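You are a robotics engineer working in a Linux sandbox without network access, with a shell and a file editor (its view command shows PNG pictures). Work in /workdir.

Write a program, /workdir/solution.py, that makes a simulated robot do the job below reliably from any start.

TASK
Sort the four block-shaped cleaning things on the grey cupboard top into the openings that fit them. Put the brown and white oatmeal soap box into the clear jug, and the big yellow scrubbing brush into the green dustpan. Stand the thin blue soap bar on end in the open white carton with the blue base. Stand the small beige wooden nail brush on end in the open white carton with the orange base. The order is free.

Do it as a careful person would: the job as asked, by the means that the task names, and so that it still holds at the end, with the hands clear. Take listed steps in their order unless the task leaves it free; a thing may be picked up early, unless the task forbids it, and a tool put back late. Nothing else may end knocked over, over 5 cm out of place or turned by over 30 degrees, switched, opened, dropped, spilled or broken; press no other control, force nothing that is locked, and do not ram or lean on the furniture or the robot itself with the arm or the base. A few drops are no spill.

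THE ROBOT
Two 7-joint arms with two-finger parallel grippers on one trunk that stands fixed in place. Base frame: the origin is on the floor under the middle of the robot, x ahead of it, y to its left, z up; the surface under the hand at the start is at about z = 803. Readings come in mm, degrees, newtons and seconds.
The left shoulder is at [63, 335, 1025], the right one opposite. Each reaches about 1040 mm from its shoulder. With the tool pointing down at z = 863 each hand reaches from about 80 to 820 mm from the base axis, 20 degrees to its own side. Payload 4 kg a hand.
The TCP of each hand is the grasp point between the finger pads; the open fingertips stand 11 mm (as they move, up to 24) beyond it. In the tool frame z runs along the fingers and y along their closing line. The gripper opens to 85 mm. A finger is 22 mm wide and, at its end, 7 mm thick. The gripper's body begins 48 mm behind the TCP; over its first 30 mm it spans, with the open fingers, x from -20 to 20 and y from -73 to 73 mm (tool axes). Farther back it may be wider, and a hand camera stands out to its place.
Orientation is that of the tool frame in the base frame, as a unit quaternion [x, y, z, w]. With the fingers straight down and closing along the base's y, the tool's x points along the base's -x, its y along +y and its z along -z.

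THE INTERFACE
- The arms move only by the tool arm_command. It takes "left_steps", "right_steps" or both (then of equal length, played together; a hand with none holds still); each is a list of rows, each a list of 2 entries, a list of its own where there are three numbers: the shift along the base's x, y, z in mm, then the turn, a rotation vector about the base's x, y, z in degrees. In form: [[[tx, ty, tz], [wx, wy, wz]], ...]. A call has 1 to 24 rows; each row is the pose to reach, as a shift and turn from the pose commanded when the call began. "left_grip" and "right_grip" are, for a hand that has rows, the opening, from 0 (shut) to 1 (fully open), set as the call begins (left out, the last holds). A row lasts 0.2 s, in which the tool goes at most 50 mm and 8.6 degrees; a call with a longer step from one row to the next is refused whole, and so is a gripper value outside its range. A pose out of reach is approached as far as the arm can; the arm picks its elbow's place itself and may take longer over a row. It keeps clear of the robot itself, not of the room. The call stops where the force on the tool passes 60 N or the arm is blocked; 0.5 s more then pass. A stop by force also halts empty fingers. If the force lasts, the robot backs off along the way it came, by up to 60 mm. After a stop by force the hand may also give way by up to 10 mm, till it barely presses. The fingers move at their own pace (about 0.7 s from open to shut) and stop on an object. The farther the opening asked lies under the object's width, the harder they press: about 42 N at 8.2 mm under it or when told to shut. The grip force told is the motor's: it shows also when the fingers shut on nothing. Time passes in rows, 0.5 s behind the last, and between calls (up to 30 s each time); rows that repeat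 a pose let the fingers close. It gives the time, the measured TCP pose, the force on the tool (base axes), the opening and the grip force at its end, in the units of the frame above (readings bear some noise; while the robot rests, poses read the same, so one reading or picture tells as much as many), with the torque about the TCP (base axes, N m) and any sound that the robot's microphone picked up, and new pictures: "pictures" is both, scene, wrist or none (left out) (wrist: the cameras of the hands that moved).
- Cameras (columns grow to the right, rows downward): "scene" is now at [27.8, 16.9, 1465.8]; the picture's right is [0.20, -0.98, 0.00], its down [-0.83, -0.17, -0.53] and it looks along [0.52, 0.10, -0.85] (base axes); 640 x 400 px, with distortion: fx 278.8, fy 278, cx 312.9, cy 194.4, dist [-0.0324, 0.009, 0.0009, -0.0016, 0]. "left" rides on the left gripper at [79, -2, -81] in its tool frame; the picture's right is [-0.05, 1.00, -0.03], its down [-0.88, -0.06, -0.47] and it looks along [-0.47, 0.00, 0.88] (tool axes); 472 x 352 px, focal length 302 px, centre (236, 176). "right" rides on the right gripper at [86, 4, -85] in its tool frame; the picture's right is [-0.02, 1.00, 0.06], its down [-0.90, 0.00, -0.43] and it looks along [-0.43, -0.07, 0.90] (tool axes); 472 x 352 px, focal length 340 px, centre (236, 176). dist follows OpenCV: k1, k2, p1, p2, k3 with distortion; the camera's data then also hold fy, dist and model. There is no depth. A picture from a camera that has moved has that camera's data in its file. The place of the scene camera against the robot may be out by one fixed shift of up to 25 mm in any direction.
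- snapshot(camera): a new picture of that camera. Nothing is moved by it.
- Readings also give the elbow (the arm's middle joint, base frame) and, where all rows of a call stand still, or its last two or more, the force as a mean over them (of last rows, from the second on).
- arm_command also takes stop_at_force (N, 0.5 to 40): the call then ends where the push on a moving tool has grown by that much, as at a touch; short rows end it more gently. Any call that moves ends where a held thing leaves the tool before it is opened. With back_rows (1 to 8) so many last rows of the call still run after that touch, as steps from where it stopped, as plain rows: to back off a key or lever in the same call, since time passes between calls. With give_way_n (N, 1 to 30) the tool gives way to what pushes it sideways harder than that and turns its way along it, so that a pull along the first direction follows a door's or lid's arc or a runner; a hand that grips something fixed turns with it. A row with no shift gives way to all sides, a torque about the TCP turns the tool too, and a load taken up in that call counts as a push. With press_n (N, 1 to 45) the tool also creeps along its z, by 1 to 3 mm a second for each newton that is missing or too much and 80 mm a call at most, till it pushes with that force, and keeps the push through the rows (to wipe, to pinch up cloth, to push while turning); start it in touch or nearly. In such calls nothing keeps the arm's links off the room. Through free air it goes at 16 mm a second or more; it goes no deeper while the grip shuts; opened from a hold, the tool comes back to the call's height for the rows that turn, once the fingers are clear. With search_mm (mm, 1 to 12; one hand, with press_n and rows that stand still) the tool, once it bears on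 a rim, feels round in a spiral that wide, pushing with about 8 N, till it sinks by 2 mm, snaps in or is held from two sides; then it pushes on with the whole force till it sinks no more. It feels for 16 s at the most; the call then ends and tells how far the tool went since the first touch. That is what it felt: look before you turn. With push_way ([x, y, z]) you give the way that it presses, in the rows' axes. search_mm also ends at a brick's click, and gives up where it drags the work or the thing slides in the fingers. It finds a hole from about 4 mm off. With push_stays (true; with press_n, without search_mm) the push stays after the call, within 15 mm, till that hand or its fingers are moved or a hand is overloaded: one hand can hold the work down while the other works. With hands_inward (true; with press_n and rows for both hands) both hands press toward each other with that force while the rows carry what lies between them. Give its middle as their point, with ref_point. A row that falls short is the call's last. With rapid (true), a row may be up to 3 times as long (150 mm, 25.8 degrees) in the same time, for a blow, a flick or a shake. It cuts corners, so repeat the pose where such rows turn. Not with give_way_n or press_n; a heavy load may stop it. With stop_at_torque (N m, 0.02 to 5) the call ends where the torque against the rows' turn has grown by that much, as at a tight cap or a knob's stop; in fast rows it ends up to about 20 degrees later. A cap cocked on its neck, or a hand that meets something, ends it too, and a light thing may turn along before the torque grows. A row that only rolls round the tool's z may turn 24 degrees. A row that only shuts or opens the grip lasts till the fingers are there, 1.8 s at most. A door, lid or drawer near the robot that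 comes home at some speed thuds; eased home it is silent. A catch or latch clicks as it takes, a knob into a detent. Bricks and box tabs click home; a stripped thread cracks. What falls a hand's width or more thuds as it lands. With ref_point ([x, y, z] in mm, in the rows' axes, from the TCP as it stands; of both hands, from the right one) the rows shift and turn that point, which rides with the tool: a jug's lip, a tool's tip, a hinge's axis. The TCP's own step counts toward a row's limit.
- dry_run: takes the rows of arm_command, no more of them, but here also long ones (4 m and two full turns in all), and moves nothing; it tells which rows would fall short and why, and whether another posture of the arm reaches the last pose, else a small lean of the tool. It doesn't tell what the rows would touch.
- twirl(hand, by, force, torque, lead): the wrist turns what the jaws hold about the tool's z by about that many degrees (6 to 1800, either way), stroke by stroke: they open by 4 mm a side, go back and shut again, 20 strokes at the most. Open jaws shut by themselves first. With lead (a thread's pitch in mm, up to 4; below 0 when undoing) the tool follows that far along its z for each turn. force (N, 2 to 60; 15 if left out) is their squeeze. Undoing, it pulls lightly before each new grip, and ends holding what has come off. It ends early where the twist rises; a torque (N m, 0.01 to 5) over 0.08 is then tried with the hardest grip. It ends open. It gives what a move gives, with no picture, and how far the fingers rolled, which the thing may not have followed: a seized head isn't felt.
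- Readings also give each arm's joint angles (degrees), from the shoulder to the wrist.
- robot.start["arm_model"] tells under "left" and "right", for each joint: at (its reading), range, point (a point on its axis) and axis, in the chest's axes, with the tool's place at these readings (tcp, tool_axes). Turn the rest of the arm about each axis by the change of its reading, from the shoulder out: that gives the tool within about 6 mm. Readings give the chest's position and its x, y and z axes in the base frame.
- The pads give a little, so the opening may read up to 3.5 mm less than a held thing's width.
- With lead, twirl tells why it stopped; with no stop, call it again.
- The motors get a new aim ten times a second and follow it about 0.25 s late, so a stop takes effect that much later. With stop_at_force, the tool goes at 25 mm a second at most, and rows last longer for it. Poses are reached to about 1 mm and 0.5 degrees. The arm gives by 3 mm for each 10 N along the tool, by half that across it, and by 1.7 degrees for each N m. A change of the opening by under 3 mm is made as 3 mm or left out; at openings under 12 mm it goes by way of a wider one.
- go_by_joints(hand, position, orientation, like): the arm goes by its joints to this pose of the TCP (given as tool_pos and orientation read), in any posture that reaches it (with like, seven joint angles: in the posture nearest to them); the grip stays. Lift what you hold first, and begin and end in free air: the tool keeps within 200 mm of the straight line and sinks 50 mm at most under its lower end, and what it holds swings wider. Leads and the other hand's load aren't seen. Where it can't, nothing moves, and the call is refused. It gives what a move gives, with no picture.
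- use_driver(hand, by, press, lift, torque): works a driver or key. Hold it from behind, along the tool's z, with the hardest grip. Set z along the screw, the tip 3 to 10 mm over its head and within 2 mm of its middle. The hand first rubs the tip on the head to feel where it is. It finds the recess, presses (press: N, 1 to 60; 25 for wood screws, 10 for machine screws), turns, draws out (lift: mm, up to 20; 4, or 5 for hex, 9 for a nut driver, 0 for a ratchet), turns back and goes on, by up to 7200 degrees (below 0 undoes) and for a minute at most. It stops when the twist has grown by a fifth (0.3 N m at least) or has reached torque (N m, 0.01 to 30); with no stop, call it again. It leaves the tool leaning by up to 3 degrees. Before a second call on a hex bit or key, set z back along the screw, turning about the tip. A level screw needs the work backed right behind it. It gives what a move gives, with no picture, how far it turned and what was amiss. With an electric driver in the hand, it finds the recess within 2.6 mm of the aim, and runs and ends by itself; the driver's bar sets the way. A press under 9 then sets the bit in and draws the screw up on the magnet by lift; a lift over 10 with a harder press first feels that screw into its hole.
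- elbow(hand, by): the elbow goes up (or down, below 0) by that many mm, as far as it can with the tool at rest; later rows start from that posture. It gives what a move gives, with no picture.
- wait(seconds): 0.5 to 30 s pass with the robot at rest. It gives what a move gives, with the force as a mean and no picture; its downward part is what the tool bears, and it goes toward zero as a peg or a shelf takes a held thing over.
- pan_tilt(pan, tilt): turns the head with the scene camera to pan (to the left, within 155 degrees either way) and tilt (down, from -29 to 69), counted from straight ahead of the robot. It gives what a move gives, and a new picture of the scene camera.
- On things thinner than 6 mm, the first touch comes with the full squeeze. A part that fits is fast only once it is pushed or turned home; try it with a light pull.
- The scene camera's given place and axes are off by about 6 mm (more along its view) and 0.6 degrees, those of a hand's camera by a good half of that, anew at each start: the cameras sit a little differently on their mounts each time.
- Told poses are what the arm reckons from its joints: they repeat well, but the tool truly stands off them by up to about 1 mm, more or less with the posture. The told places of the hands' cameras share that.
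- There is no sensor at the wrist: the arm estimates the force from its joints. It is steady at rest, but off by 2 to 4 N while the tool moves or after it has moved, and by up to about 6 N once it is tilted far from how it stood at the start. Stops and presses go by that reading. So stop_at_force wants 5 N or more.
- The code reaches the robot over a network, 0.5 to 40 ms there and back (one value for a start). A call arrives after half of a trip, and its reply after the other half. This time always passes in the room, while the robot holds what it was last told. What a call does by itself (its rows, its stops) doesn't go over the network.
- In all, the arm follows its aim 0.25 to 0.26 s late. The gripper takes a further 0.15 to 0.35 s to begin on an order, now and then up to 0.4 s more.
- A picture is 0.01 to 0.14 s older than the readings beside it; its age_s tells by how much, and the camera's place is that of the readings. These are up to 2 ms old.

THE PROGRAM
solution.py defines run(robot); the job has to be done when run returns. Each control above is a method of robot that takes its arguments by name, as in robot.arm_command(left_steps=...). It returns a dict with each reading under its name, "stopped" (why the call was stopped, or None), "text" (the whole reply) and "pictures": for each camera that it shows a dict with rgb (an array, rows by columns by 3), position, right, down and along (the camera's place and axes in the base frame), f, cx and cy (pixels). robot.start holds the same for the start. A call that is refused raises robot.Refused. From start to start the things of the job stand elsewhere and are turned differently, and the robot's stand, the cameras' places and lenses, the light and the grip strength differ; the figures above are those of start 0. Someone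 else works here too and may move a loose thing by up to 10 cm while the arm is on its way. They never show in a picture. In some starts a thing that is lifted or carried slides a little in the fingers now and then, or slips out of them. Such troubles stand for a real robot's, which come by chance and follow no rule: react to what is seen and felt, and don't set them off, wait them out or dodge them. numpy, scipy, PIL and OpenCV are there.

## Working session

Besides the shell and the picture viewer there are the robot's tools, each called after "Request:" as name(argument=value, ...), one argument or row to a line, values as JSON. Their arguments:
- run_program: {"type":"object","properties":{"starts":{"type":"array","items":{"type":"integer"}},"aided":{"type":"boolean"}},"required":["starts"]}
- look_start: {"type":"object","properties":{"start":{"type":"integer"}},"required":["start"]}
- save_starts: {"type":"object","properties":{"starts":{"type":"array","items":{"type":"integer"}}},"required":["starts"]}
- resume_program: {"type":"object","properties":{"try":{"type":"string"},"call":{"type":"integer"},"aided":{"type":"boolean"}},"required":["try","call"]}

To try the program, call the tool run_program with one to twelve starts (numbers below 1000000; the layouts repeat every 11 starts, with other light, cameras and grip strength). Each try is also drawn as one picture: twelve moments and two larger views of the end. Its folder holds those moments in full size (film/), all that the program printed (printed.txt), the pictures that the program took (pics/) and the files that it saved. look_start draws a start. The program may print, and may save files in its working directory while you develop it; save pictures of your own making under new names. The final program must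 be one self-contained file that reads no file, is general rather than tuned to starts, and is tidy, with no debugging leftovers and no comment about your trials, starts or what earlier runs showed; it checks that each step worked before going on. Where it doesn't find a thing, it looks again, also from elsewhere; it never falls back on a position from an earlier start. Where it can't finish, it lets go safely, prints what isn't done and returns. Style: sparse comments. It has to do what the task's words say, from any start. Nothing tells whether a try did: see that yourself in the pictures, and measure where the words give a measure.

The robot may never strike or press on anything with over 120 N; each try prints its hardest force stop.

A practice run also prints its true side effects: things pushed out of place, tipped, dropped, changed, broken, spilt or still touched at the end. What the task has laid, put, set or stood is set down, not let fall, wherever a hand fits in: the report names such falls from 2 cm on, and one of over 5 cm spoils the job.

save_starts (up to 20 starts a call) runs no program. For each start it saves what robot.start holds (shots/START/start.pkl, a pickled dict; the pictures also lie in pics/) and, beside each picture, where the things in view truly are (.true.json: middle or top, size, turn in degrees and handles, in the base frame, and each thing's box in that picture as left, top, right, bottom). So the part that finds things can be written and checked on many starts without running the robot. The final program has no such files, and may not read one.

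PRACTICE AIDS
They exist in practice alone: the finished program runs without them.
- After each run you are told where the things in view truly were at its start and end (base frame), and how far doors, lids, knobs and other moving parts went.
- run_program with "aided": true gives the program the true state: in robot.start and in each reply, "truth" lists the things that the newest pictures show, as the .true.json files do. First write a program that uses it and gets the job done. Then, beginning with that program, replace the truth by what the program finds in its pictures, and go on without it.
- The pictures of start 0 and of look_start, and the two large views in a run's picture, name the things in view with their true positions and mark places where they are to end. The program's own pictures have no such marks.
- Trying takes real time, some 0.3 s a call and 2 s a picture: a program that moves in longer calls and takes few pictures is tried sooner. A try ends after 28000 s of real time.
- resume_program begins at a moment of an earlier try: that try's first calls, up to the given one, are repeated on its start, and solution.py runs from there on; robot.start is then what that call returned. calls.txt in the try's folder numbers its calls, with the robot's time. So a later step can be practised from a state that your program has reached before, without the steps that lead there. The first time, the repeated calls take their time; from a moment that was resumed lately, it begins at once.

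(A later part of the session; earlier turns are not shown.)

View /workdir/v/m.png

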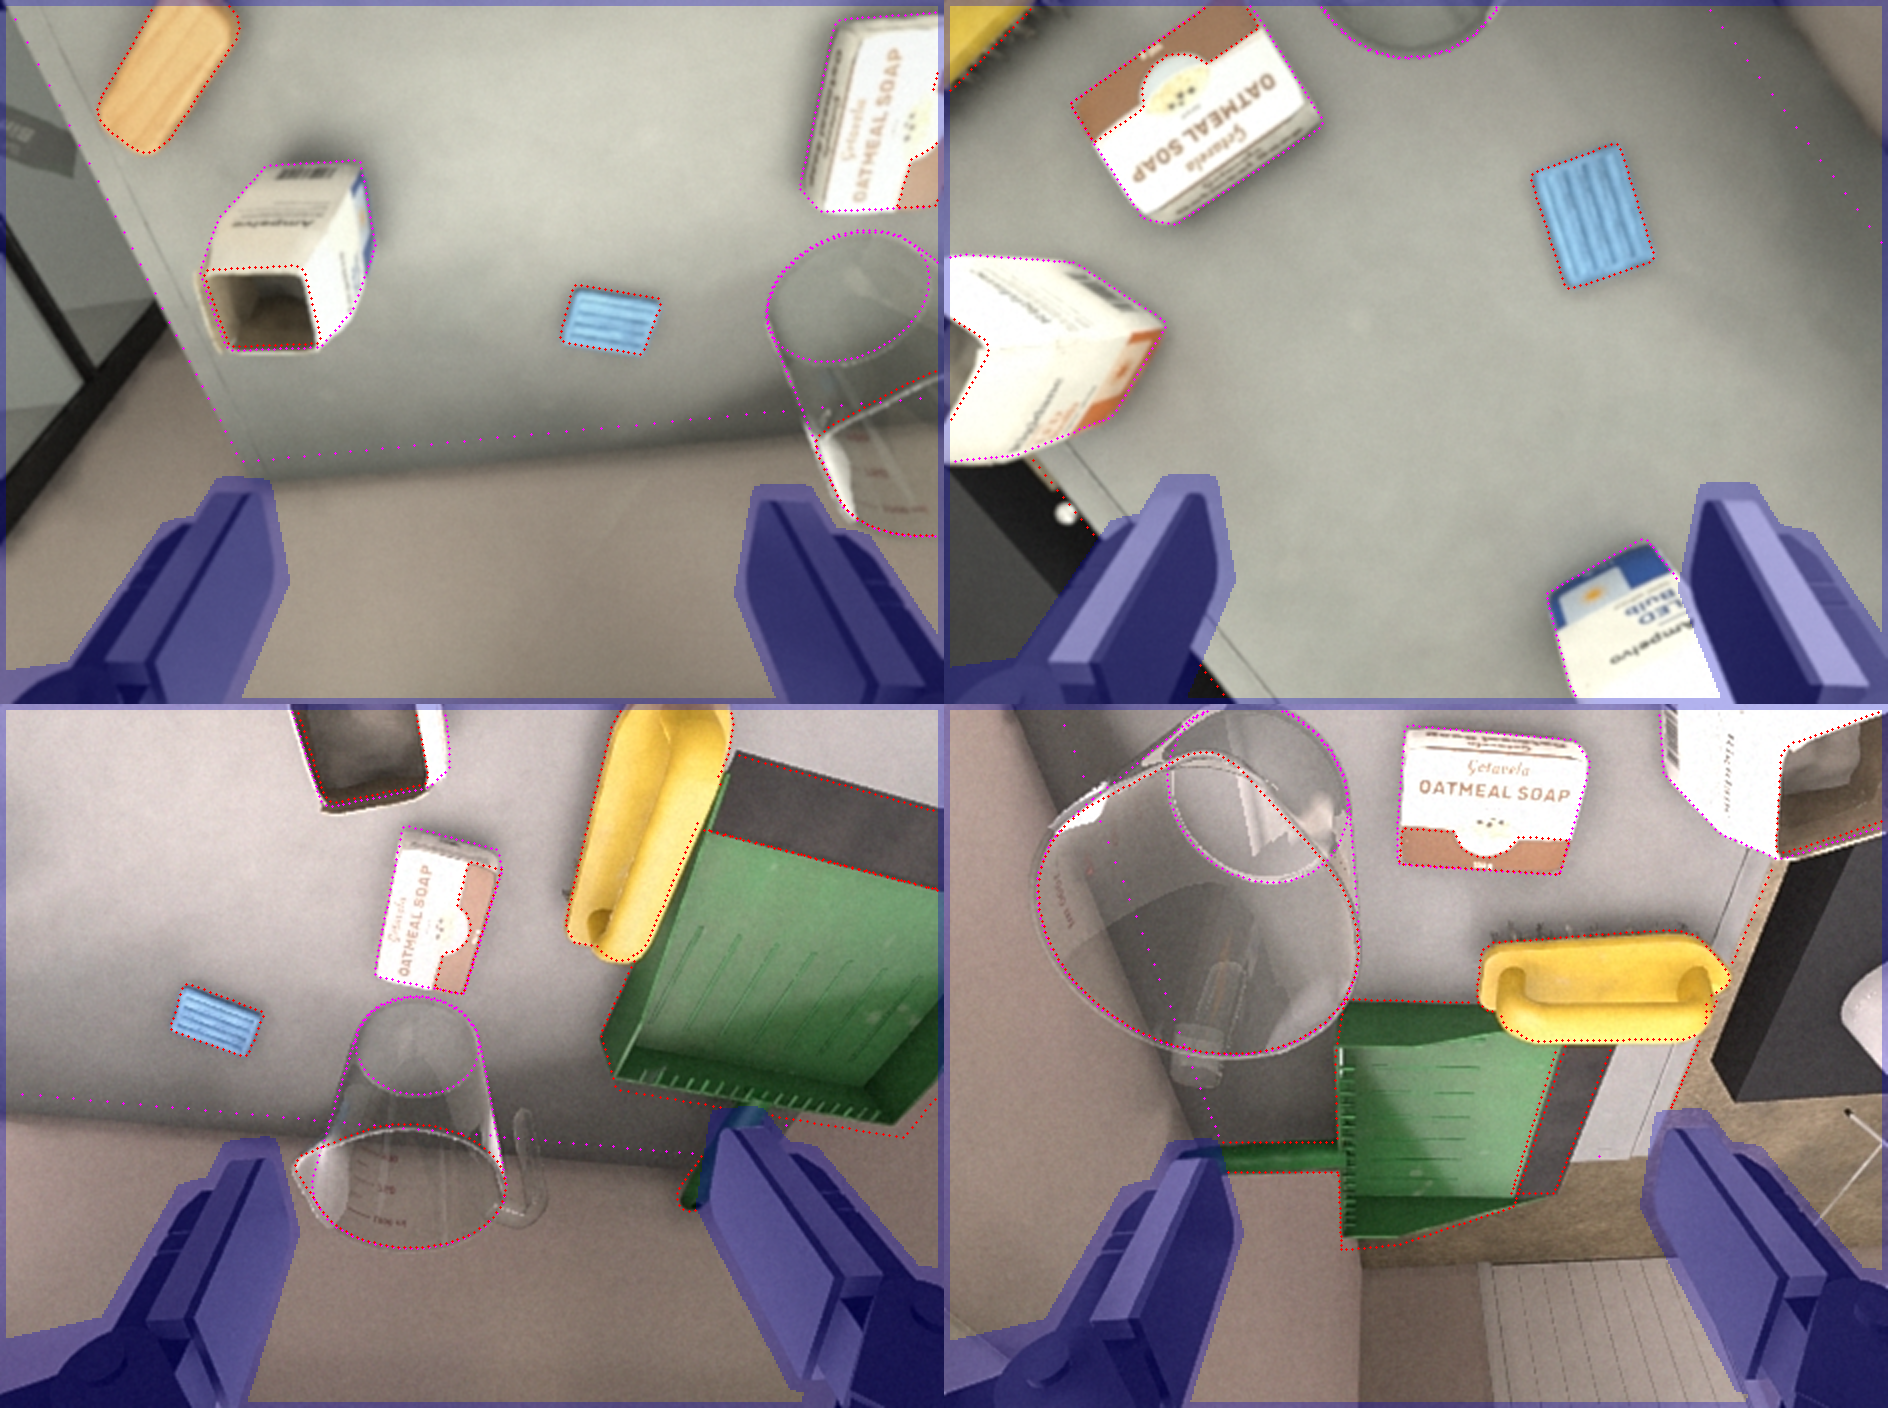

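```bash
cd /workdir && ls -la . src dev runs && cat src/a_geom.py src/b_view.py
```

```text
.:
total 76
drwxr-xr-x  9 agent agent 4096 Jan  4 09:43 .
drwxr-xr-x 22 root  root  4096 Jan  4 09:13 ..
drwxr-xr-x  2 agent agent 4096 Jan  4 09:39 dev
drwxr-xr-x  2 agent agent 4096 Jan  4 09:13 pics
drwxr-xr-x 18 agent agent 4096 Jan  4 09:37 runs
drwxr-xr-x 22 agent agent 4096 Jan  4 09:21 shots
-rw-r--r--  1 agent agent 8855 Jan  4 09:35 solution.py
drwxr-xr-x  2 agent agent 4096 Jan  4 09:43 src
drwxr-xr-x  3 agent agent 4096 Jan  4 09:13 start0
-rw-r--r--  1 agent agent  712 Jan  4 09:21 t1.py
-rw-r--r--  1 agent agent  464 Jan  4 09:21 t2.py
-rw-r--r--  1 agent agent  662 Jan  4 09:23 t3.py
-rw-r--r--  1 agent agent  476 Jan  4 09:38 t4.py
-rw-r--r--  1 agent agent  549 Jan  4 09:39 t5.py
-rw-r--r--  1 agent agent  589 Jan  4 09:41 t6.py
-rw-r--r--  1 agent agent 1008 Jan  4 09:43 t7.py
drwxr-xr-x  2 agent agent 4096 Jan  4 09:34 v

dev:
total 40
drwxr-xr-x 2 agent agent 4096 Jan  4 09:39 .
drwxr-xr-x 9 agent agent 4096 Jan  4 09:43 ..
-rw-r--r-- 1 agent agent 8025 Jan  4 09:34 base.py
-rw-r--r-- 1 agent agent 2019 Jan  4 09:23 e1.py
-rw-r--r-- 1 agent agent 3691 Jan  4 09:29 e2.py
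-rw-r--r-- 1 agent agent  830 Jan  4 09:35 e3.py
-rw-r--r-- 1 agent agent  737 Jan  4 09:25 mont.py
-rw-r--r-- 1 agent agent 2917 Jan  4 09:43 off.py
-rw-r--r-- 1 agent agent  554 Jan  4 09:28 pm.py

runs:
total 72
drwxr-xr-x 18 agent agent 4096 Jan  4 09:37 .
drwxr-xr-x  9 agent agent 4096 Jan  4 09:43 ..
drwxr-xr-x  3 agent agent 4096 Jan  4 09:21 002_start9
drwxr-xr-x  4 agent agent 4096 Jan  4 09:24 003_start0
drwxr-xr-x  4 agent agent 4096 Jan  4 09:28 004_start11
drwxr-xr-x  4 agent agent 4096 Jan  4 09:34 005_start11
drwxr-xr-x  4 agent agent 4096 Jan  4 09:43 006_start0
drwxr-xr-x  4 agent agent 4096 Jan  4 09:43 006_start1
drwxr-xr-x  4 agent agent 4096 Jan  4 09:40 006_start10
drwxr-xr-x  4 agent agent 4096 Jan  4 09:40 006_start11
drwxr-xr-x  4 agent agent 4096 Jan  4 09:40 006_start2
drwxr-xr-x  4 agent agent 4096 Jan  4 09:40 006_start3
drwxr-xr-x  4 agent agent 4096 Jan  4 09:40 006_start4
drwxr-xr-x  4 agent agent 4096 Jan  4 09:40 006_start5
drwxr-xr-x  4 agent agent 4096 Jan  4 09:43 006_start6
drwxr-xr-x  4 agent agent 4096 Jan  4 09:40 006_start7
drwxr-xr-x  4 agent agent 4096 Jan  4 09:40 006_start8
drwxr-xr-x  4 agent agent 4096 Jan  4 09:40 006_start9

src:
total 44
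drwxr-xr-x 2 agent agent  4096 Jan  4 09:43 .
drwxr-xr-x 9 agent agent  4096 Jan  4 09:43 ..
-rw-r--r-- 1 agent agent  3158 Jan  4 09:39 a_geom.py
-rw-r--r-- 1 agent agent  9245 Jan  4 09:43 b_view.py
-rw-r--r-- 1 agent agent  6186 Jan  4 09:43 c_model.py
-rw-r--r-- 1 agent agent 10351 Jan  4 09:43 d_find.py
"""Sorts four cleaning things into the jug, the dustpan and the two cartons.

Things are found by fitting simple solids to pictures from all three cameras. What has to go
in on end is picked from above, passed to the other hand, measured there and lowered upright.
Lengths are in mm, angles in degrees, poses are 4x4 matrices in the base frame.
"""
import itertools

import cv2
import numpy as np
from scipy import ndimage
from scipy.optimize import least_squares
from scipy.spatial import ConvexHull
from scipy.spatial.transform import Rotation

HANDS = ("left", "right")
OTHER = {"left": "right", "right": "left"}
SIDE = {"left": 1, "right": -1}
OPEN = 85.0


class Trouble(Exception):
    """A step did not work out."""


# ---------------------------------------------------------------- geometry

def unit(v):
    v = np.asarray(v, float)
    return v / np.maximum(np.linalg.norm(v, axis=-1, keepdims=True), 1e-9)


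def shift(x=0.0, y=0.0, z=0.0):
    pose = np.eye(4)
    pose[:3, 3] = x, y, z
    return pose


def turn(x=0.0, y=0.0, z=0.0):
    pose = np.eye(4)
    pose[:3, :3] = cv2.Rodrigues(np.radians([x, y, z]))[0]
    return pose


def rotvec(pose):
    return Rotation.from_matrix(pose[:3, :3]).as_rotvec(degrees=True)


def inverse(pose):
    back = np.eye(4)
    back[:3, :3] = pose[:3, :3].T
    back[:3, 3] = -pose[:3, 3] @ pose[:3, :3]
    return back


def apply(pose, points):
    return np.asarray(points, float) @ pose[:3, :3].T + pose[:3, 3]


def placed(pose, position):
    pose = pose.copy()
    pose[:3, 3] = position
    return pose


def gap(a, b):
    """Distance and angle between two poses."""
    cosine = (np.sum(a[:3, :3] * b[:3, :3]) - 1) / 2
    return np.linalg.norm(a[:3, 3] - b[:3, 3]), np.degrees(np.arccos(np.clip(cosine, -1, 1)))


def swing(a, b):
    """Rotation vector of the shortest turn from direction a to direction b."""
    axis = np.cross(a, b)
    return unit(axis) * np.degrees(np.arctan2(np.linalg.norm(axis), np.dot(a, b)))


def heading(pose):
    return np.degrees(np.arctan2(pose[1, 0], pose[0, 0]))


def downward(yaw=0.0, tilt=0.0):
    """Tool pointing down; at yaw 0 its camera is on the robot's side."""
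    return turn(z=yaw) @ turn(y=180 + tilt)


def grid(*axes):
    return np.stack(np.meshgrid(*axes, indexing="ij"), -1).reshape(-1, len(axes)).astype(float)


def fingertip(width):
    """How far the fingertips stand beyond the TCP at this opening."""
    return np.sqrt(57.1 ** 2 - (width / 2 - 5.5) ** 2) - 33.0


def finger_blocks(width):
    """Corners of the convex parts of both fingers, in the tool frame."""
    y, z = width / 2, fingertip(width)
    knuckle = -68 - 0.23 * width
    sections = [(11, [(y, z), (y + 7, z), (y + 7, z - 38), (y, z - 38)]),
                (8, [(y + 7, z - 6), (y + 13.5, z - 8), (y + 13.5, z - 40), (y + 7, z - 40)]),
                (14, [(y + 2, z - 39), (y + 30, z - 45), (y + 31, z - 55), (y + 2, z - 55)]),
                (19, [(y + 2, z - 55), (y + 33, z - 55), (66, knuckle), (8, -80)])]
    return [np.array([(x, side * v, w) for x in (-half, half) for v, w in outline])
            for side in (-1, 1) for half, outline in sections]


# ---------------------------------------------------------------- pictures

HUES = {"blue": (205, 45), "warm": (24, 24), "yellow": (52, 19), "green": (120, 50)}


class Mount:
    """What is learnt about one camera: how it truly sits, and its colour cast."""

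    def __init__(self):
        self.fix = np.eye(4)
        self.white = np.ones(3, np.float32)
        self.slack = 14


class View:
    """One picture, its camera, and the robot's parts that may hide things in it."""

    def __init__(self, camera, picture, mount, robot_parts):
        self.camera, self.mount, self.robot_parts = camera, mount, robot_parts
        self.rgb = np.ascontiguousarray(picture["rgb"], np.uint8)
        self.told = shift(*picture["position"])
        axes = np.array([picture["right"], picture["down"], picture["along"]]).T
        self.told[:3, :3] = Rotation.from_matrix(axes).as_matrix()
        self.focal = np.array([picture["f"], picture.get("fy", picture["f"])], float)
        self.centre = np.array([picture["cx"], picture["cy"]], float) - 0.5
        self.dist = np.array(picture.get("dist", np.zeros(5)), float)
        self.maps = {}

    @property
    def pose(self):
        return self.told @ self.mount.fix

    @property
    def eye(self):
        return self.pose[:3, 3]

    def project(self, points):
        local = apply(inverse(self.pose), points)
        xy = np.clip(local[..., :2] / np.maximum(local[..., 2:], 1.0), -8, 8)
        if self.dist.any():
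            k1, k2, p1, p2, k3 = self.dist
            x, y = xy[..., 0], xy[..., 1]
            r = x * x + y * y
            gain = 1 + np.minimum(r, 2.5) * (k1 + np.minimum(r, 2.5) * (k2 + r * k3))
            xy = np.stack([x * gain + 2 * p1 * x * y + p2 * (r + 2 * x * x),
                           y * gain + p1 * (r + 2 * y * y) + 2 * p2 * x * y], -1)
        return xy * self.focal + self.centre

    def local_rays(self, pixels):
        xy = (np.asarray(pixels, float).reshape(-1, 2) - self.centre) / self.focal
        if self.dist.any():
            xy = cv2.undistortPoints(xy[:, None], np.eye(3), self.dist)[:, 0]
        return unit(np.c_[xy, np.ones(len(xy))])

    def on_level(self, pixels, z):
        rays = self.local_rays(pixels) @ self.pose[:3, :3].T
        return self.eye + rays * (z - self.eye[2]) / np.minimum(rays[:, 2:], -1e-3)

    def cover(self, solids, grow=0):
        """Mask of the pixels that these convex point sets cover."""
        mask = np.zeros(self.rgb.shape[:2], np.uint8)
        pose = self.pose
        for points in solids:
            if np.all((points - pose[:3, 3]) @ pose[:3, 2] < 20):
                continue
            hull = cv2.convexHull(np.round(self.project(points)).astype(np.int32))
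            cv2.fillConvexPoly(mask, hull, 1)
        if grow:
            disc = cv2.getStructuringElement(cv2.MORPH_ELLIPSE, (2 * abs(grow) + 1,) * 2)
            mask = (cv2.dilate if grow > 0 else cv2.erode)(mask, disc)
        return mask

    def map(self, name):
        """An image derived from the picture: free of the robot, colour, grey, or one of HUES."""
        if name not in self.maps:
            if name == "free":
                image = 1 - self.cover(self.robot_parts, self.mount.slack)
                image[:3] = image[-3:] = image[:, :3] = image[:, -3:] = 0
            elif name == "colour":
                image = cv2.GaussianBlur(self.rgb.astype(np.float32) / 255, (0, 0), 0.7)
                burnt = np.clip((image.min(2, keepdims=True) - 0.88) / 0.1, 0, 1)
                image /= self.mount.white * (1 - burnt) + burnt
            elif name == "grey":
                image = self.map("colour").mean(2)
            else:
                hue, saturation, value = cv2.split(cv2.cvtColor(self.map("colour"), cv2.COLOR_RGB2HSV))
                middle, reach = HUES[name]
                fit = np.clip(2.5 * (1 - np.abs((hue - middle + 180) % 360 - 180) / reach), 0, 1)
                image = fit * saturation * value / (value + 0.08)
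            self.maps[name] = image
        return self.maps[name]


def sample(image, pixels):
    """Bilinear lookup at pixels of any shape; zero outside the picture."""
    flat = np.asarray(pixels, np.float32).reshape(-1, 2)
    rows = len(flat) // 256 + 1
    padded = np.zeros((rows * 256, 2), np.float32)
    padded[:len(flat)] = flat
    values = cv2.remap(image, padded.reshape(rows, 256, 2), None, cv2.INTER_LINEAR)
    return values.reshape(rows * 256, -1)[:len(flat)].reshape(np.shape(pixels)[:-1] + image.shape[2:])


def landmarks(view, table):
    """SIFT features of the picture as seen from straight above the cupboard."""
    xs, ys = np.arange(-330, 300, 0.9), np.arange(-480, 480, 0.9)
    pixels = view.project(apply(table, grid(xs, ys, [20]))).reshape(len(xs), len(ys), 2)
    grey = cv2.GaussianBlur(cv2.cvtColor(view.rgb, cv2.COLOR_RGB2GRAY), (0, 0), 0.6)
    mask = cv2.erode(sample(view.map("free"), pixels), np.ones((13, 13), np.uint8))
    keys, codes = cv2.SIFT_create(700, contrastThreshold=0.015).detectAndCompute(sample(grey, pixels), mask)
    if len(keys) < 2:
        return None
    spots = sample(pixels.astype(np.float32), np.array([key.pt for key in keys]) - 0.25)
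    return view.local_rays(spots), unit(np.sqrt(codes)), np.array([key.angle for key in keys])


def crossing(eye_a, rays_a, eye_b, rays_b):
    """Signed miss of two bundles of rays, and the points where they pass each other."""
    normal = np.cross(rays_a, rays_b)
    size = np.maximum(np.linalg.norm(normal, axis=-1), 1e-6)
    reach = np.sum(np.cross(eye_b - eye_a, rays_b) * normal, -1) / size ** 2
    return normal @ (eye_b - eye_a) / size, eye_a + rays_a * reach[..., None]


def track_landmarks(views, table):
    """Sightings of common points: which point, in which view, along which ray."""
    marks = {i: mark for i, view in enumerate(views) if (mark := landmarks(view, table))}
    links = []
    for i, j in itertools.combinations(marks, 2):
        (rays_a, codes_a, angles_a), (rays_b, codes_b, angles_b) = marks[i], marks[j]
        likeness = codes_a @ codes_b.T
        likeness[np.abs((angles_a[:, None] - angles_b + 180) % 360 - 180) > 20] = 0
        a, b = np.nonzero(likeness > 0.88)
        miss, points = crossing(views[i].eye, rays_a[a] @ views[i].pose[:3, :3].T,
                                views[j].eye, rays_b[b] @ views[j].pose[:3, :3].T)
        slack = 40 if "scene" in (views[i].camera, views[j].camera) else 18
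        good = (np.abs(miss) < slack) & (np.abs(points[:, 2] - table[2, 3] - 50) < 80 + slack)
        links += [(likeness[m, n], (i, m), (j, n)) for m, n in zip(a[good], b[good])]
    tracks = {}
    for _, first, second in sorted(links, reverse=True):
        one, two = (tracks.setdefault(key, {key[0]: key[1]}) for key in (first, second))
        if not one.keys() & two.keys():
            one.update(two)
            tracks.update({key: one for key in two.items()})
    tracks = [track for track in {id(track): track for track in tracks.values()}.values() if len(track) > 2]
    if len(tracks) < 12:
        raise Trouble("too few common points to calibrate the cameras")
    point, seen, rays = zip(*[(k, i, marks[i][0][m]) for k, track in enumerate(tracks) for i, m in track.items()])
    return np.array(point), np.array(seen), np.array(rays)


def calibrate(views, table, mounts):
    """Corrects the camera mounts so that rays to common points meet."""
    point, seen, local = track_landmarks(views, table)
    spread = np.concatenate([[14] * 3 + [0.6] * 3 if name == "scene" else [3] * 3 + [0.35] * 3 for name in mounts])
    weight = np.ones(len(point))

    def misses(x):
        for mount, six in zip(mounts.values(), (x * spread).reshape(-1, 6)):
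            mount.fix = shift(*six[:3]) @ turn(*six[3:])
        poses = np.array([view.pose for view in views])[seen]
        rays = np.einsum("nij,nj->ni", poses[:, :3, :3], local)
        across = np.eye(3) - rays[:, :, None] * rays[:, None]
        lhs = np.tile(np.eye(3) * 1e-9, (point.max() + 1, 1, 1))
        rhs = np.zeros((point.max() + 1, 3, 1))
        np.add.at(lhs, point, across * weight[:, None, None])
        np.add.at(rhs, point, across @ poses[:, :3, 3:] * weight[:, None, None])
        sight = np.linalg.solve(lhs, rhs)[point] - poses[:, :3, 3:]
        return (across @ sight)[..., 0] * 320 / np.linalg.norm(sight, axis=1)

    x = np.zeros(len(spread))
    for limit in (8, 5, 3, 2, 1.5, 1, 1, 1):
        for _ in range(3):
            weight = 1 / (1 + np.sum(misses(x) ** 2, 1) / limit ** 2) ** 2 + 1e-7
        x = least_squares(lambda v: np.r_[(misses(v) * np.sqrt(weight)[:, None]).ravel(), v], x, max_nfev=4).x
    misses(x)
    top = apply(table, grid(np.arange(-150, 150, 10), np.arange(-330, 150, 10), [0]))
    for mount in mounts.values():
        colours = np.concatenate([sample(view.rgb, view.project(top))[sample(view.map("free"), view.project(top)) > 0]
                                  for view in views if view.mount is mount]) + 1.0
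        colours = colours[colours.max(1) <= max(245, np.percentile(colours.max(1), 50))]
        mount.white = np.median(colours / colours.mean(1, keepdims=True), 0).astype(np.float32)
        mount.slack = 4
    for view in views:
        view.maps.clear()
```

```bash
cd /workdir && cat src/c_model.py src/d_find.py
```

```text
# ---------------------------------------------------------------- shapes

def ring(length, width, corner, z):
    """A level rounded rectangle, anticlockwise."""
    angles = np.radians([a + b for a in (0, 90, 180, 270) for b in (0, 30, 60, 90)])
    signs = np.repeat([(1, 1), (-1, 1), (-1, -1), (1, -1)], 4, 0)
    xy = signs * [length / 2 - corner, width / 2 - corner] + corner * np.c_[np.cos(angles), np.sin(angles)]
    return np.c_[xy, np.full(16, float(z))]


def circle(radius, z, first=0, last=360, step=15):
    angles = np.radians(np.arange(first, last + 1, step))
    return np.c_[radius * np.cos(angles), radius * np.sin(angles), np.full(len(angles), float(z))]


def closed(points):
    return np.r_[points, points[:1]]


def block(length, width, low, high, corner, edge):
    return np.concatenate([ring(length - 2 * inset, width - 2 * inset, max(corner - inset, 0.5), z)
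                           for inset, rise in ((edge, 0), (0.3 * edge, 0.3 * edge), (0, edge))
                           for z in (low + rise, high - rise)])


BALL = unit(np.delete(grid(*[(-1, 0, 1)] * 3), 13, 0))


def tube(a, b, radius):
    return np.r_[BALL * radius + a, BALL * radius + b]


class Shape:
    """Convex solids, each with the cue that shows its outline, and lines drawn on them.

    A line is (cue, points, the side it is seen from); `rests` are the ways the shape can lie.
    """

    def __init__(self, solids, lines=(), rests=(np.eye(4),), period=360, clear=False):
        self.solids, self.lines, self.rests, self.period, self.clear = solids, lines, rests, period, clear
        self.corners = np.concatenate([points for _, points in solids])
        self.size = np.ptp(self.corners, axis=0)
        self.planes = [bounding_planes(points) for _, points in solids]


def bounding_planes(points, most=20):
    """Planes (normal, offset) that enclose the points: their largest faces and a few diagonals."""
    hull = ConvexHull(points)
    a, b, c = points[hull.simplices].transpose(1, 0, 2)
    normals = list(BALL[np.count_nonzero(BALL, axis=1) < 3])
    for face in np.argsort(-np.linalg.norm(np.cross(b - a, c - a), axis=1))[:2 * most]:
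        if np.max(np.array(normals) @ hull.equations[face, :3]) < 0.995:
            normals.append(hull.equations[face, :3])
    normals = np.array(normals, np.float32)
    return normals, (points @ normals.T).max(0).astype(np.float32)


def scrubber_plate():
    half = [(81, 3), (74, 11), (55, 27), (40, 31.5), (0, 29), (-74, 23), (-81, 17)]
    return np.array([(x, side * y, z) for x, y in half for side in (-1, 1) for z in (-18, -6)])


def jug_rim():
    return closed(np.r_[circle(58.5, 144.5, -140, 140, 10), [(-69, 7, 144.5), (-71, 0, 144.5), (-69, -7, 144.5)]])


def mirrored(profile, half_width):
    return np.array([(x, y, z) for x, z in profile for y in (-half_width, half_width)], float)


UP = (0, 0, 1)
BAR, NAIL, SOAP, SCRUBBER = "blue soap bar", "nail brush", "soap box", "scrubbing brush"
JUG, PAN, BLUE, ORANGE = "jug", "dustpan", "blue carton", "orange carton"
CARTON = Shape([("plain", np.r_[ring(59, 60, 3, 0), ring(60, 61, 3, 76), ring(48, 51, 4, 118)])],
               [("hole", closed(ring(44, 48.5, 4, 117.5)), UP)], period=180)
CUPBOARD = Shape([(None, grid((-218, 200), (-400, 400), (-20, 0)))],
                 [("crack", np.array([(-201.5, 400, 0), (-201.5, -400, 0)]), UP),
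                  ("plain", np.array([(-200, -400, 0), (200, -400, 0), (200, 400, 0), (-200, 400, 0.0)]), UP)])
SHAPES = {
    PAN: Shape([("green", mirrored([(-38, 0), (-42, 63), (10, 58), (127, 17), (127, 0)], 122)),
                ("green", tube((-40, 0, 49), (-159, 0, 50), 12)),
                (None, mirrored([(127, 0), (127, 17), (171, 3), (171, 0)], 122))],
               [("hole", closed(ring(44, 242, 1, 2) + (149, 0, 0)), UP)]),
    SCRUBBER: Shape([("yellow", scrubber_plate()),
                     ("yellow", tube((-53, 0, 31.5), (38, 0, 31.5), (12, 12.7, 11))),
                     ("yellow", tube((42, 0, 29), (55, 0, -6), (10, 12, 10))),
                     ("yellow", tube((-63, 0, 24), (-65, 0, -6), (10, 12, 10))),
                     (None, block(150, 50, -42, -18, 15, 1))],
                    rests=(np.eye(4), turn(x=110), turn(x=-110))),
    BLUE: CARTON,
    ORANGE: CARTON,
    BAR: Shape([("blue", block(58, 43, -4.5, 4.5, 3, 2.5))], period=180),
    NAIL: Shape([("warm", block(95, 36, -3, 17, 11, 4)), (None, block(82, 28, -17, -3, 8, 1))],
                rests=(np.eye(4), turn(x=90), turn(x=-90), turn(x=180)), period=180),
    SOAP: Shape([("plain", block(92, 62, -17, 17, 3, 2.5))],
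                [("warm", closed(np.r_[[(-45, -10, 16.5), (-45, -30, 16), (45, -30, 16), (45, -10, 16.5)],
                                       circle(18, 17, 195, 345, 30)[::-1] + (0, -5, 0)]), UP)],
                rests=(np.eye(4), turn(x=180), turn(x=90), turn(x=-90), turn(y=90), turn(y=-90))),
    JUG: Shape([("plain", np.r_[circle(49.5, 1), circle(59, 145)]),
                (None, grid((50, 102), (-11, 11), (25, 140))),
                (None, np.r_[jug_rim()[-6:], [(-55, 0, 105)]])],
               [("rim", jug_rim(), UP), ("plain", circle(49, 2), UP)], clear=True),
}
GOALS = {SCRUBBER: PAN, SOAP: JUG, NAIL: ORANGE, BAR: BLUE}


class Thing:
    def __init__(self, shape, pose, scale=1.0):
        self.shape, self.pose, self.scale = shape, pose, scale
        self.score = self.support = 0.0

    def moved(self, pose):
        return Thing(self.shape, pose, self.scale)

    @property
    def position(self):
        return self.pose[:3, 3]

    @property
    def size(self):
        return self.shape.size * self.scale

    def world(self, points):
        return apply(self.pose, np.asarray(points, float) * self.scale)

    def solids(self):
        return [self.world(points) for _, points in self.shape.solids]

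    def distance(self, points):
        """A lower bound of each point's distance from the thing, negative inside it."""
        local = (apply(inverse(self.pose), points) / self.scale).astype(np.float32)
        return np.min([(normals @ local.T - offsets[:, None]).max(0) for normals, offsets in self.shape.planes],
                      0) * self.scale


# ---------------------------------------------------------------- finding things

# Freedom of a fit: shifts along and turns about three axes, and scale.
ON_TOP = (30, 30, 0, 0, 0, 20, 0)
SIZED = (30, 30, 0, 0, 0, 20, 0.02)
IN_GRIP = (8, 0.5, 8, 1, 10, 1, 0)
LOOSE = (20, 20, 20, 15, 15, 15, 0)


def along_line(view, thing, line, spacing):
    """Evenly spread points of a polyline, their pixels, and the normals to its right in the world."""
    pixels = view.project(thing.world(line))
    steps = np.diff(pixels, axis=0)
    lengths = np.linalg.norm(steps, axis=1) + 1e-9
    ends = np.cumsum(lengths)
    count = int(np.clip(ends[-1] / spacing, 8, 160))
    run = (np.arange(count) + 0.5) * ends[-1] / count
    index = np.searchsorted(ends, run)
    points = line[index + 1] - np.diff(line, axis=0)[index] * ((ends[index] - run) / lengths[index])[:, None]
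    return points, view.project(thing.world(points)), (steps / lengths[:, None])[index, ::-1] * (-1, 1)


def outline(view, thing, free):
    """The visible edges of a thing: (cue, model points, pixels, outward normals)."""
    solids = [(cue, points) for cue, points in thing.shape.solids if cue]
    hulls, lines = [], []
    for cue, points in solids:
        pixels = view.project(thing.world(points))
        order = closed(cv2.convexHull(pixels.astype(np.float32), clockwise=True, returnPoints=False)[:, 0])
        hulls.append(pixels[order])
        lines.append((cue, points[order]))
    eye = apply(inverse(thing.pose), view.eye)
    lines += [(cue, line) for cue, line, side in thing.shape.lines if unit(eye - line[0]) @ side > 0.25]
    for k, (cue, line) in enumerate(lines):
        points, pixels, normals = along_line(view, thing, line, 3.0)
        seen = sample(free, pixels) > 0
        for hull in hulls[:k] + hulls[k + 1:] if k < len(hulls) else ():
            outward = unit(np.diff(hull, axis=0))[:, ::-1] * (-1, 1)
            seen &= (pixels @ outward.T - np.sum(hull[1:] * outward, 1)).max(1) > 0.5
        if seen.any():
            yield cue, points[seen], pixels[seen], normals[seen]


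def edge_offsets(view, cue, pixels, normals, reach):
    """For each point, how far out along its normal the edge lies, and how clear it is (0 to 1)."""
    steps = np.arange(-reach - 3, reach + 4.0)
    spots = pixels[:, None] + normals[:, None] * steps[:, None]
    aside = normals[:, None, ::-1] * (1, -1)
    image = view.map(cue if cue in HUES else "colour" if cue == "plain" else "grey")
    profile = sample(image, np.array([spots - aside, spots + aside])).mean(0)
    drop = profile[:, 1:-3] - profile[:, 3:-1]
    crest = profile[:, 2:-2] - (profile[:, :-4] + profile[:, 4:]) / 2
    if cue == "plain":
        response = np.linalg.norm(drop, axis=2) / 0.07
    elif cue == "rim":
        response = np.maximum(crest, -0.5 * crest) / 0.02 - np.abs(drop) / 0.06
    else:
        response = (-crest if cue == "crack" else drop) / (0.08 if cue == "hole" else 0.045)
    before, middle, after = response[:, :-2], response[:, 1:-1], response[:, 2:]
    peaks = np.where((middle >= before) & (middle > after), np.maximum(middle, 0), 0)
    best = np.arange(len(pixels)), np.argmax(peaks / (peaks + 1.5) * (1 - 0.5 * (steps[3:-3] / reach) ** 2), 1)
    fine = (before - after)[best] / np.minimum(2 * (before - 2 * middle + after)[best], -1e-6)
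    return steps[3:-3][best[1]] + np.clip(fine, -0.5, 0.5), peaks[best] ** 2 / (1 + peaks[best] ** 2)


def unhidden(view, thing, others):
    """Mask of the pixels where neither the robot nor another thing stands before this one."""
    front = [points for other in others if not other.shape.clear
             and (thing.shape is CUPBOARD or (view.eye - thing.position)[:2] @ (other.position - thing.position)[:2] > 0)
             for points in other.solids()]
    return view.map("free") & (1 - view.cover(front, 2)) if front else view.map("free")


def fit(thing, views, others=(), freedom=ON_TOP, axes=np.eye(4), reaches=(9, 6, 4, 3, 2)):
    """A copy of the thing, moved within its freedom until its edges meet those in the views."""
    thing = thing.moved(thing.pose)
    masks = [unhidden(view, thing, others) for view in views]
    freedom, total = np.array(freedom, float), np.zeros(7)
    for reach in reaches:
        rows, offsets, weights = [], [], []
        for view, mask in zip(views, masks):
            for cue, points, pixels, normals in outline(view, thing, mask):
                offset, clarity = edge_offsets(view, cue, pixels, normals, reach)
                spots = thing.world(points)
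                arms = spots - thing.position
                slope = np.sum((view.project(spots + 0.1 * np.eye(3)[:, None]) - pixels) * normals, 2).T * 10
                rows.append(np.c_[slope @ axes[:3, :3], np.radians(np.cross(arms, slope)) @ axes[:3, :3],
                                  np.sum(slope * arms, 1)] * freedom)
                offsets.append(offset)
                weights.append(clarity)
        if not rows:
            thing.score = thing.support = 0.0
            break
        rows, offsets, clarity = np.concatenate(rows), np.concatenate(offsets), np.concatenate(weights)
        step = np.zeros(7)
        for _ in range(4):
            weights = 0.2 * clarity / (1 + ((offsets - rows @ step) / (0.4 * reach)) ** 2)
            step = np.linalg.solve(rows.T * weights @ rows + np.eye(7), rows.T @ (weights * offsets) - total)
        total += step
        change = step * freedom
        thing.pose = placed(turn(*axes[:3, :3] @ change[3:6]) @ thing.pose, thing.position + axes[:3, :3] @ change[:3])
        thing.scale *= 1 + change[6]
        thing.support = len(offsets)
        thing.score = np.sum(clarity * np.exp(-((offsets - rows @ step) / 1.5) ** 2)) / (len(offsets) + 5)
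    return thing


def plan_marks(shape, rest):
    """Level outlines (cue, polyline) by which a shape lying this way is known from above."""
    lines = [(cue, apply(rest, line)) for cue, line, side in shape.lines if rest[2, :3] @ side > 0.9]
    cue, points = shape.solids[0]
    if cue in HUES or shape is SHAPES[SOAP]:
        points = apply(rest, points)
        rim = closed(points[ConvexHull(points[:, :2]).vertices])
        rim[:, 2] = 15 if shape is SHAPES[PAN] else points[:, 2].max() - 2
        lines.append((cue, rim))
    return lines


def proposals(shape, rest, views, level, others, count, cell=3.0):
    """Likely poses of a shape on the level plane, by matching its marks against all views at once."""
    xs, ys = np.arange(-300, 300, cell), np.arange(-540, 540, cell)
    yaws = np.arange(-16, 16.1, 1.0) if shape is CUPBOARD else np.arange(0, shape.period, 10.0)
    masks = [view.map("free") & (1 - view.cover([p for o in others if not o.shape.clear for p in o.solids()], 2))
             for view in views]
    scores = np.zeros((len(yaws), len(xs), len(ys)), np.float32)
    for cue, line in plan_marks(shape, rest):
        plane = apply(level, grid(xs, ys, [line[:, 2].mean()])).reshape(len(xs), len(ys), 3)
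        sums, seen = 0, 0
        for view, mask in zip(views, masks):
            pixels = view.project(plane)
            free = cv2.erode(sample(mask, pixels), np.ones((3, 3), np.uint8)).astype(np.float32)
            colour = sample(cv2.GaussianBlur(view.map("colour"), (0, 0), 0.8), pixels)
            dx, dy = np.gradient(colour, axis=(0, 1))
            power = np.sum(dx * dx + dy * dy, 2) + 1e-3
            paint = np.minimum(sample(view.map(cue), pixels) / 0.25, 1) if cue in HUES else \
                -2.5 * colour.mean(2) + 1.4 if cue == "hole" else 0 * free
            sums = sums + free * np.array([np.sum(dx * dx - dy * dy, 2) / power, np.sum(2 * dx * dy, 2) / power, paint])
            seen = seen + free
        evidence = [cv2.GaussianBlur(layer / (seen + 0.7), (0, 0), 0.8) for layer in sums]
        half = int(np.linalg.norm(line[:, :2], axis=1).max() / cell) + 5
        for k, yaw in enumerate(yaws):
            corners = apply(turn(z=yaw), line)[:, 1::-1] / cell + half
            stencils = np.zeros((3, 2 * half + 1, 2 * half + 1), np.float32)
            for a, b in zip(corners[:-1], corners[1:]):
                angle = 2 * np.arctan2(b[0] - a[0], b[1] - a[1])
                for stencil, value in zip(stencils, (-np.cos(angle), -np.sin(angle))):
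                    cv2.line(stencil, np.round(a).astype(int), np.round(b).astype(int), value)
            stencils[:2] /= np.hypot(stencils[0], stencils[1]).sum()
            inside = cv2.fillPoly(stencils[2].copy(), [np.round(corners).astype(np.int32)], 1.0)
            around = cv2.dilate(inside, np.ones((5, 5), np.uint8)) - inside
            stencils[2] = inside / inside.sum() - around / around.sum()
            for layer, stencil in zip(evidence, stencils):
                if layer.any():
                    scores[k] += cv2.filter2D(layer, -1, stencil, borderType=cv2.BORDER_CONSTANT)
    best, which = scores.max(0), scores.argmax(0)
    best[(np.abs(xs)[:, None] > 225) | (np.abs(ys) > 420)] = -9
    i, j = np.nonzero(best == ndimage.maximum_filter(best, 11))
    return [level @ shift(xs[i[k]], ys[j[k]]) @ turn(z=yaws[which[i[k], j[k]]]) @ rest
            for k in np.argsort(-best[i, j])[:count]]


def resting(shape, rest, scale=1.0):
    """The rest pose raised until the shape's lowest point is at z = 0."""
    return shift(z=-apply(rest, shape.corners * scale)[:, 2].min()) @ rest


def find_cupboard(views, guess):
    tries = [Thing(CUPBOARD, pose) for z in (-14, 0, 14)
             for pose in proposals(CUPBOARD, np.eye(4), views, guess @ shift(z=z), (), 1)]
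    return max((fit(thing, views, freedom=(30, 30, 15, 0, 0, 5, 0)) for thing in tries), key=lambda t: t.score)


def band_colours(carton, views, others):
    """How much blue and how much orange shows low on the carton's two printed faces."""
    sums, count = np.zeros(2), 0
    for view, side in itertools.product(views, (-1, 1)):
        points = carton.world(grid(np.arange(-24, 25, 6), [30 * side], np.arange(5, 36, 6)))
        if side * unit(view.eye - points.mean(0)) @ carton.pose[:3, 1] > 0.12:
            pixels = view.project(points)
            pixels = pixels[sample(unhidden(view, carton, others), pixels) > 0]
            sums += [np.sum(sample(view.map(hue), pixels) > 0.3) for hue in ("blue", "warm")]
            count += len(pixels)
    return sums / (count + 20)
```

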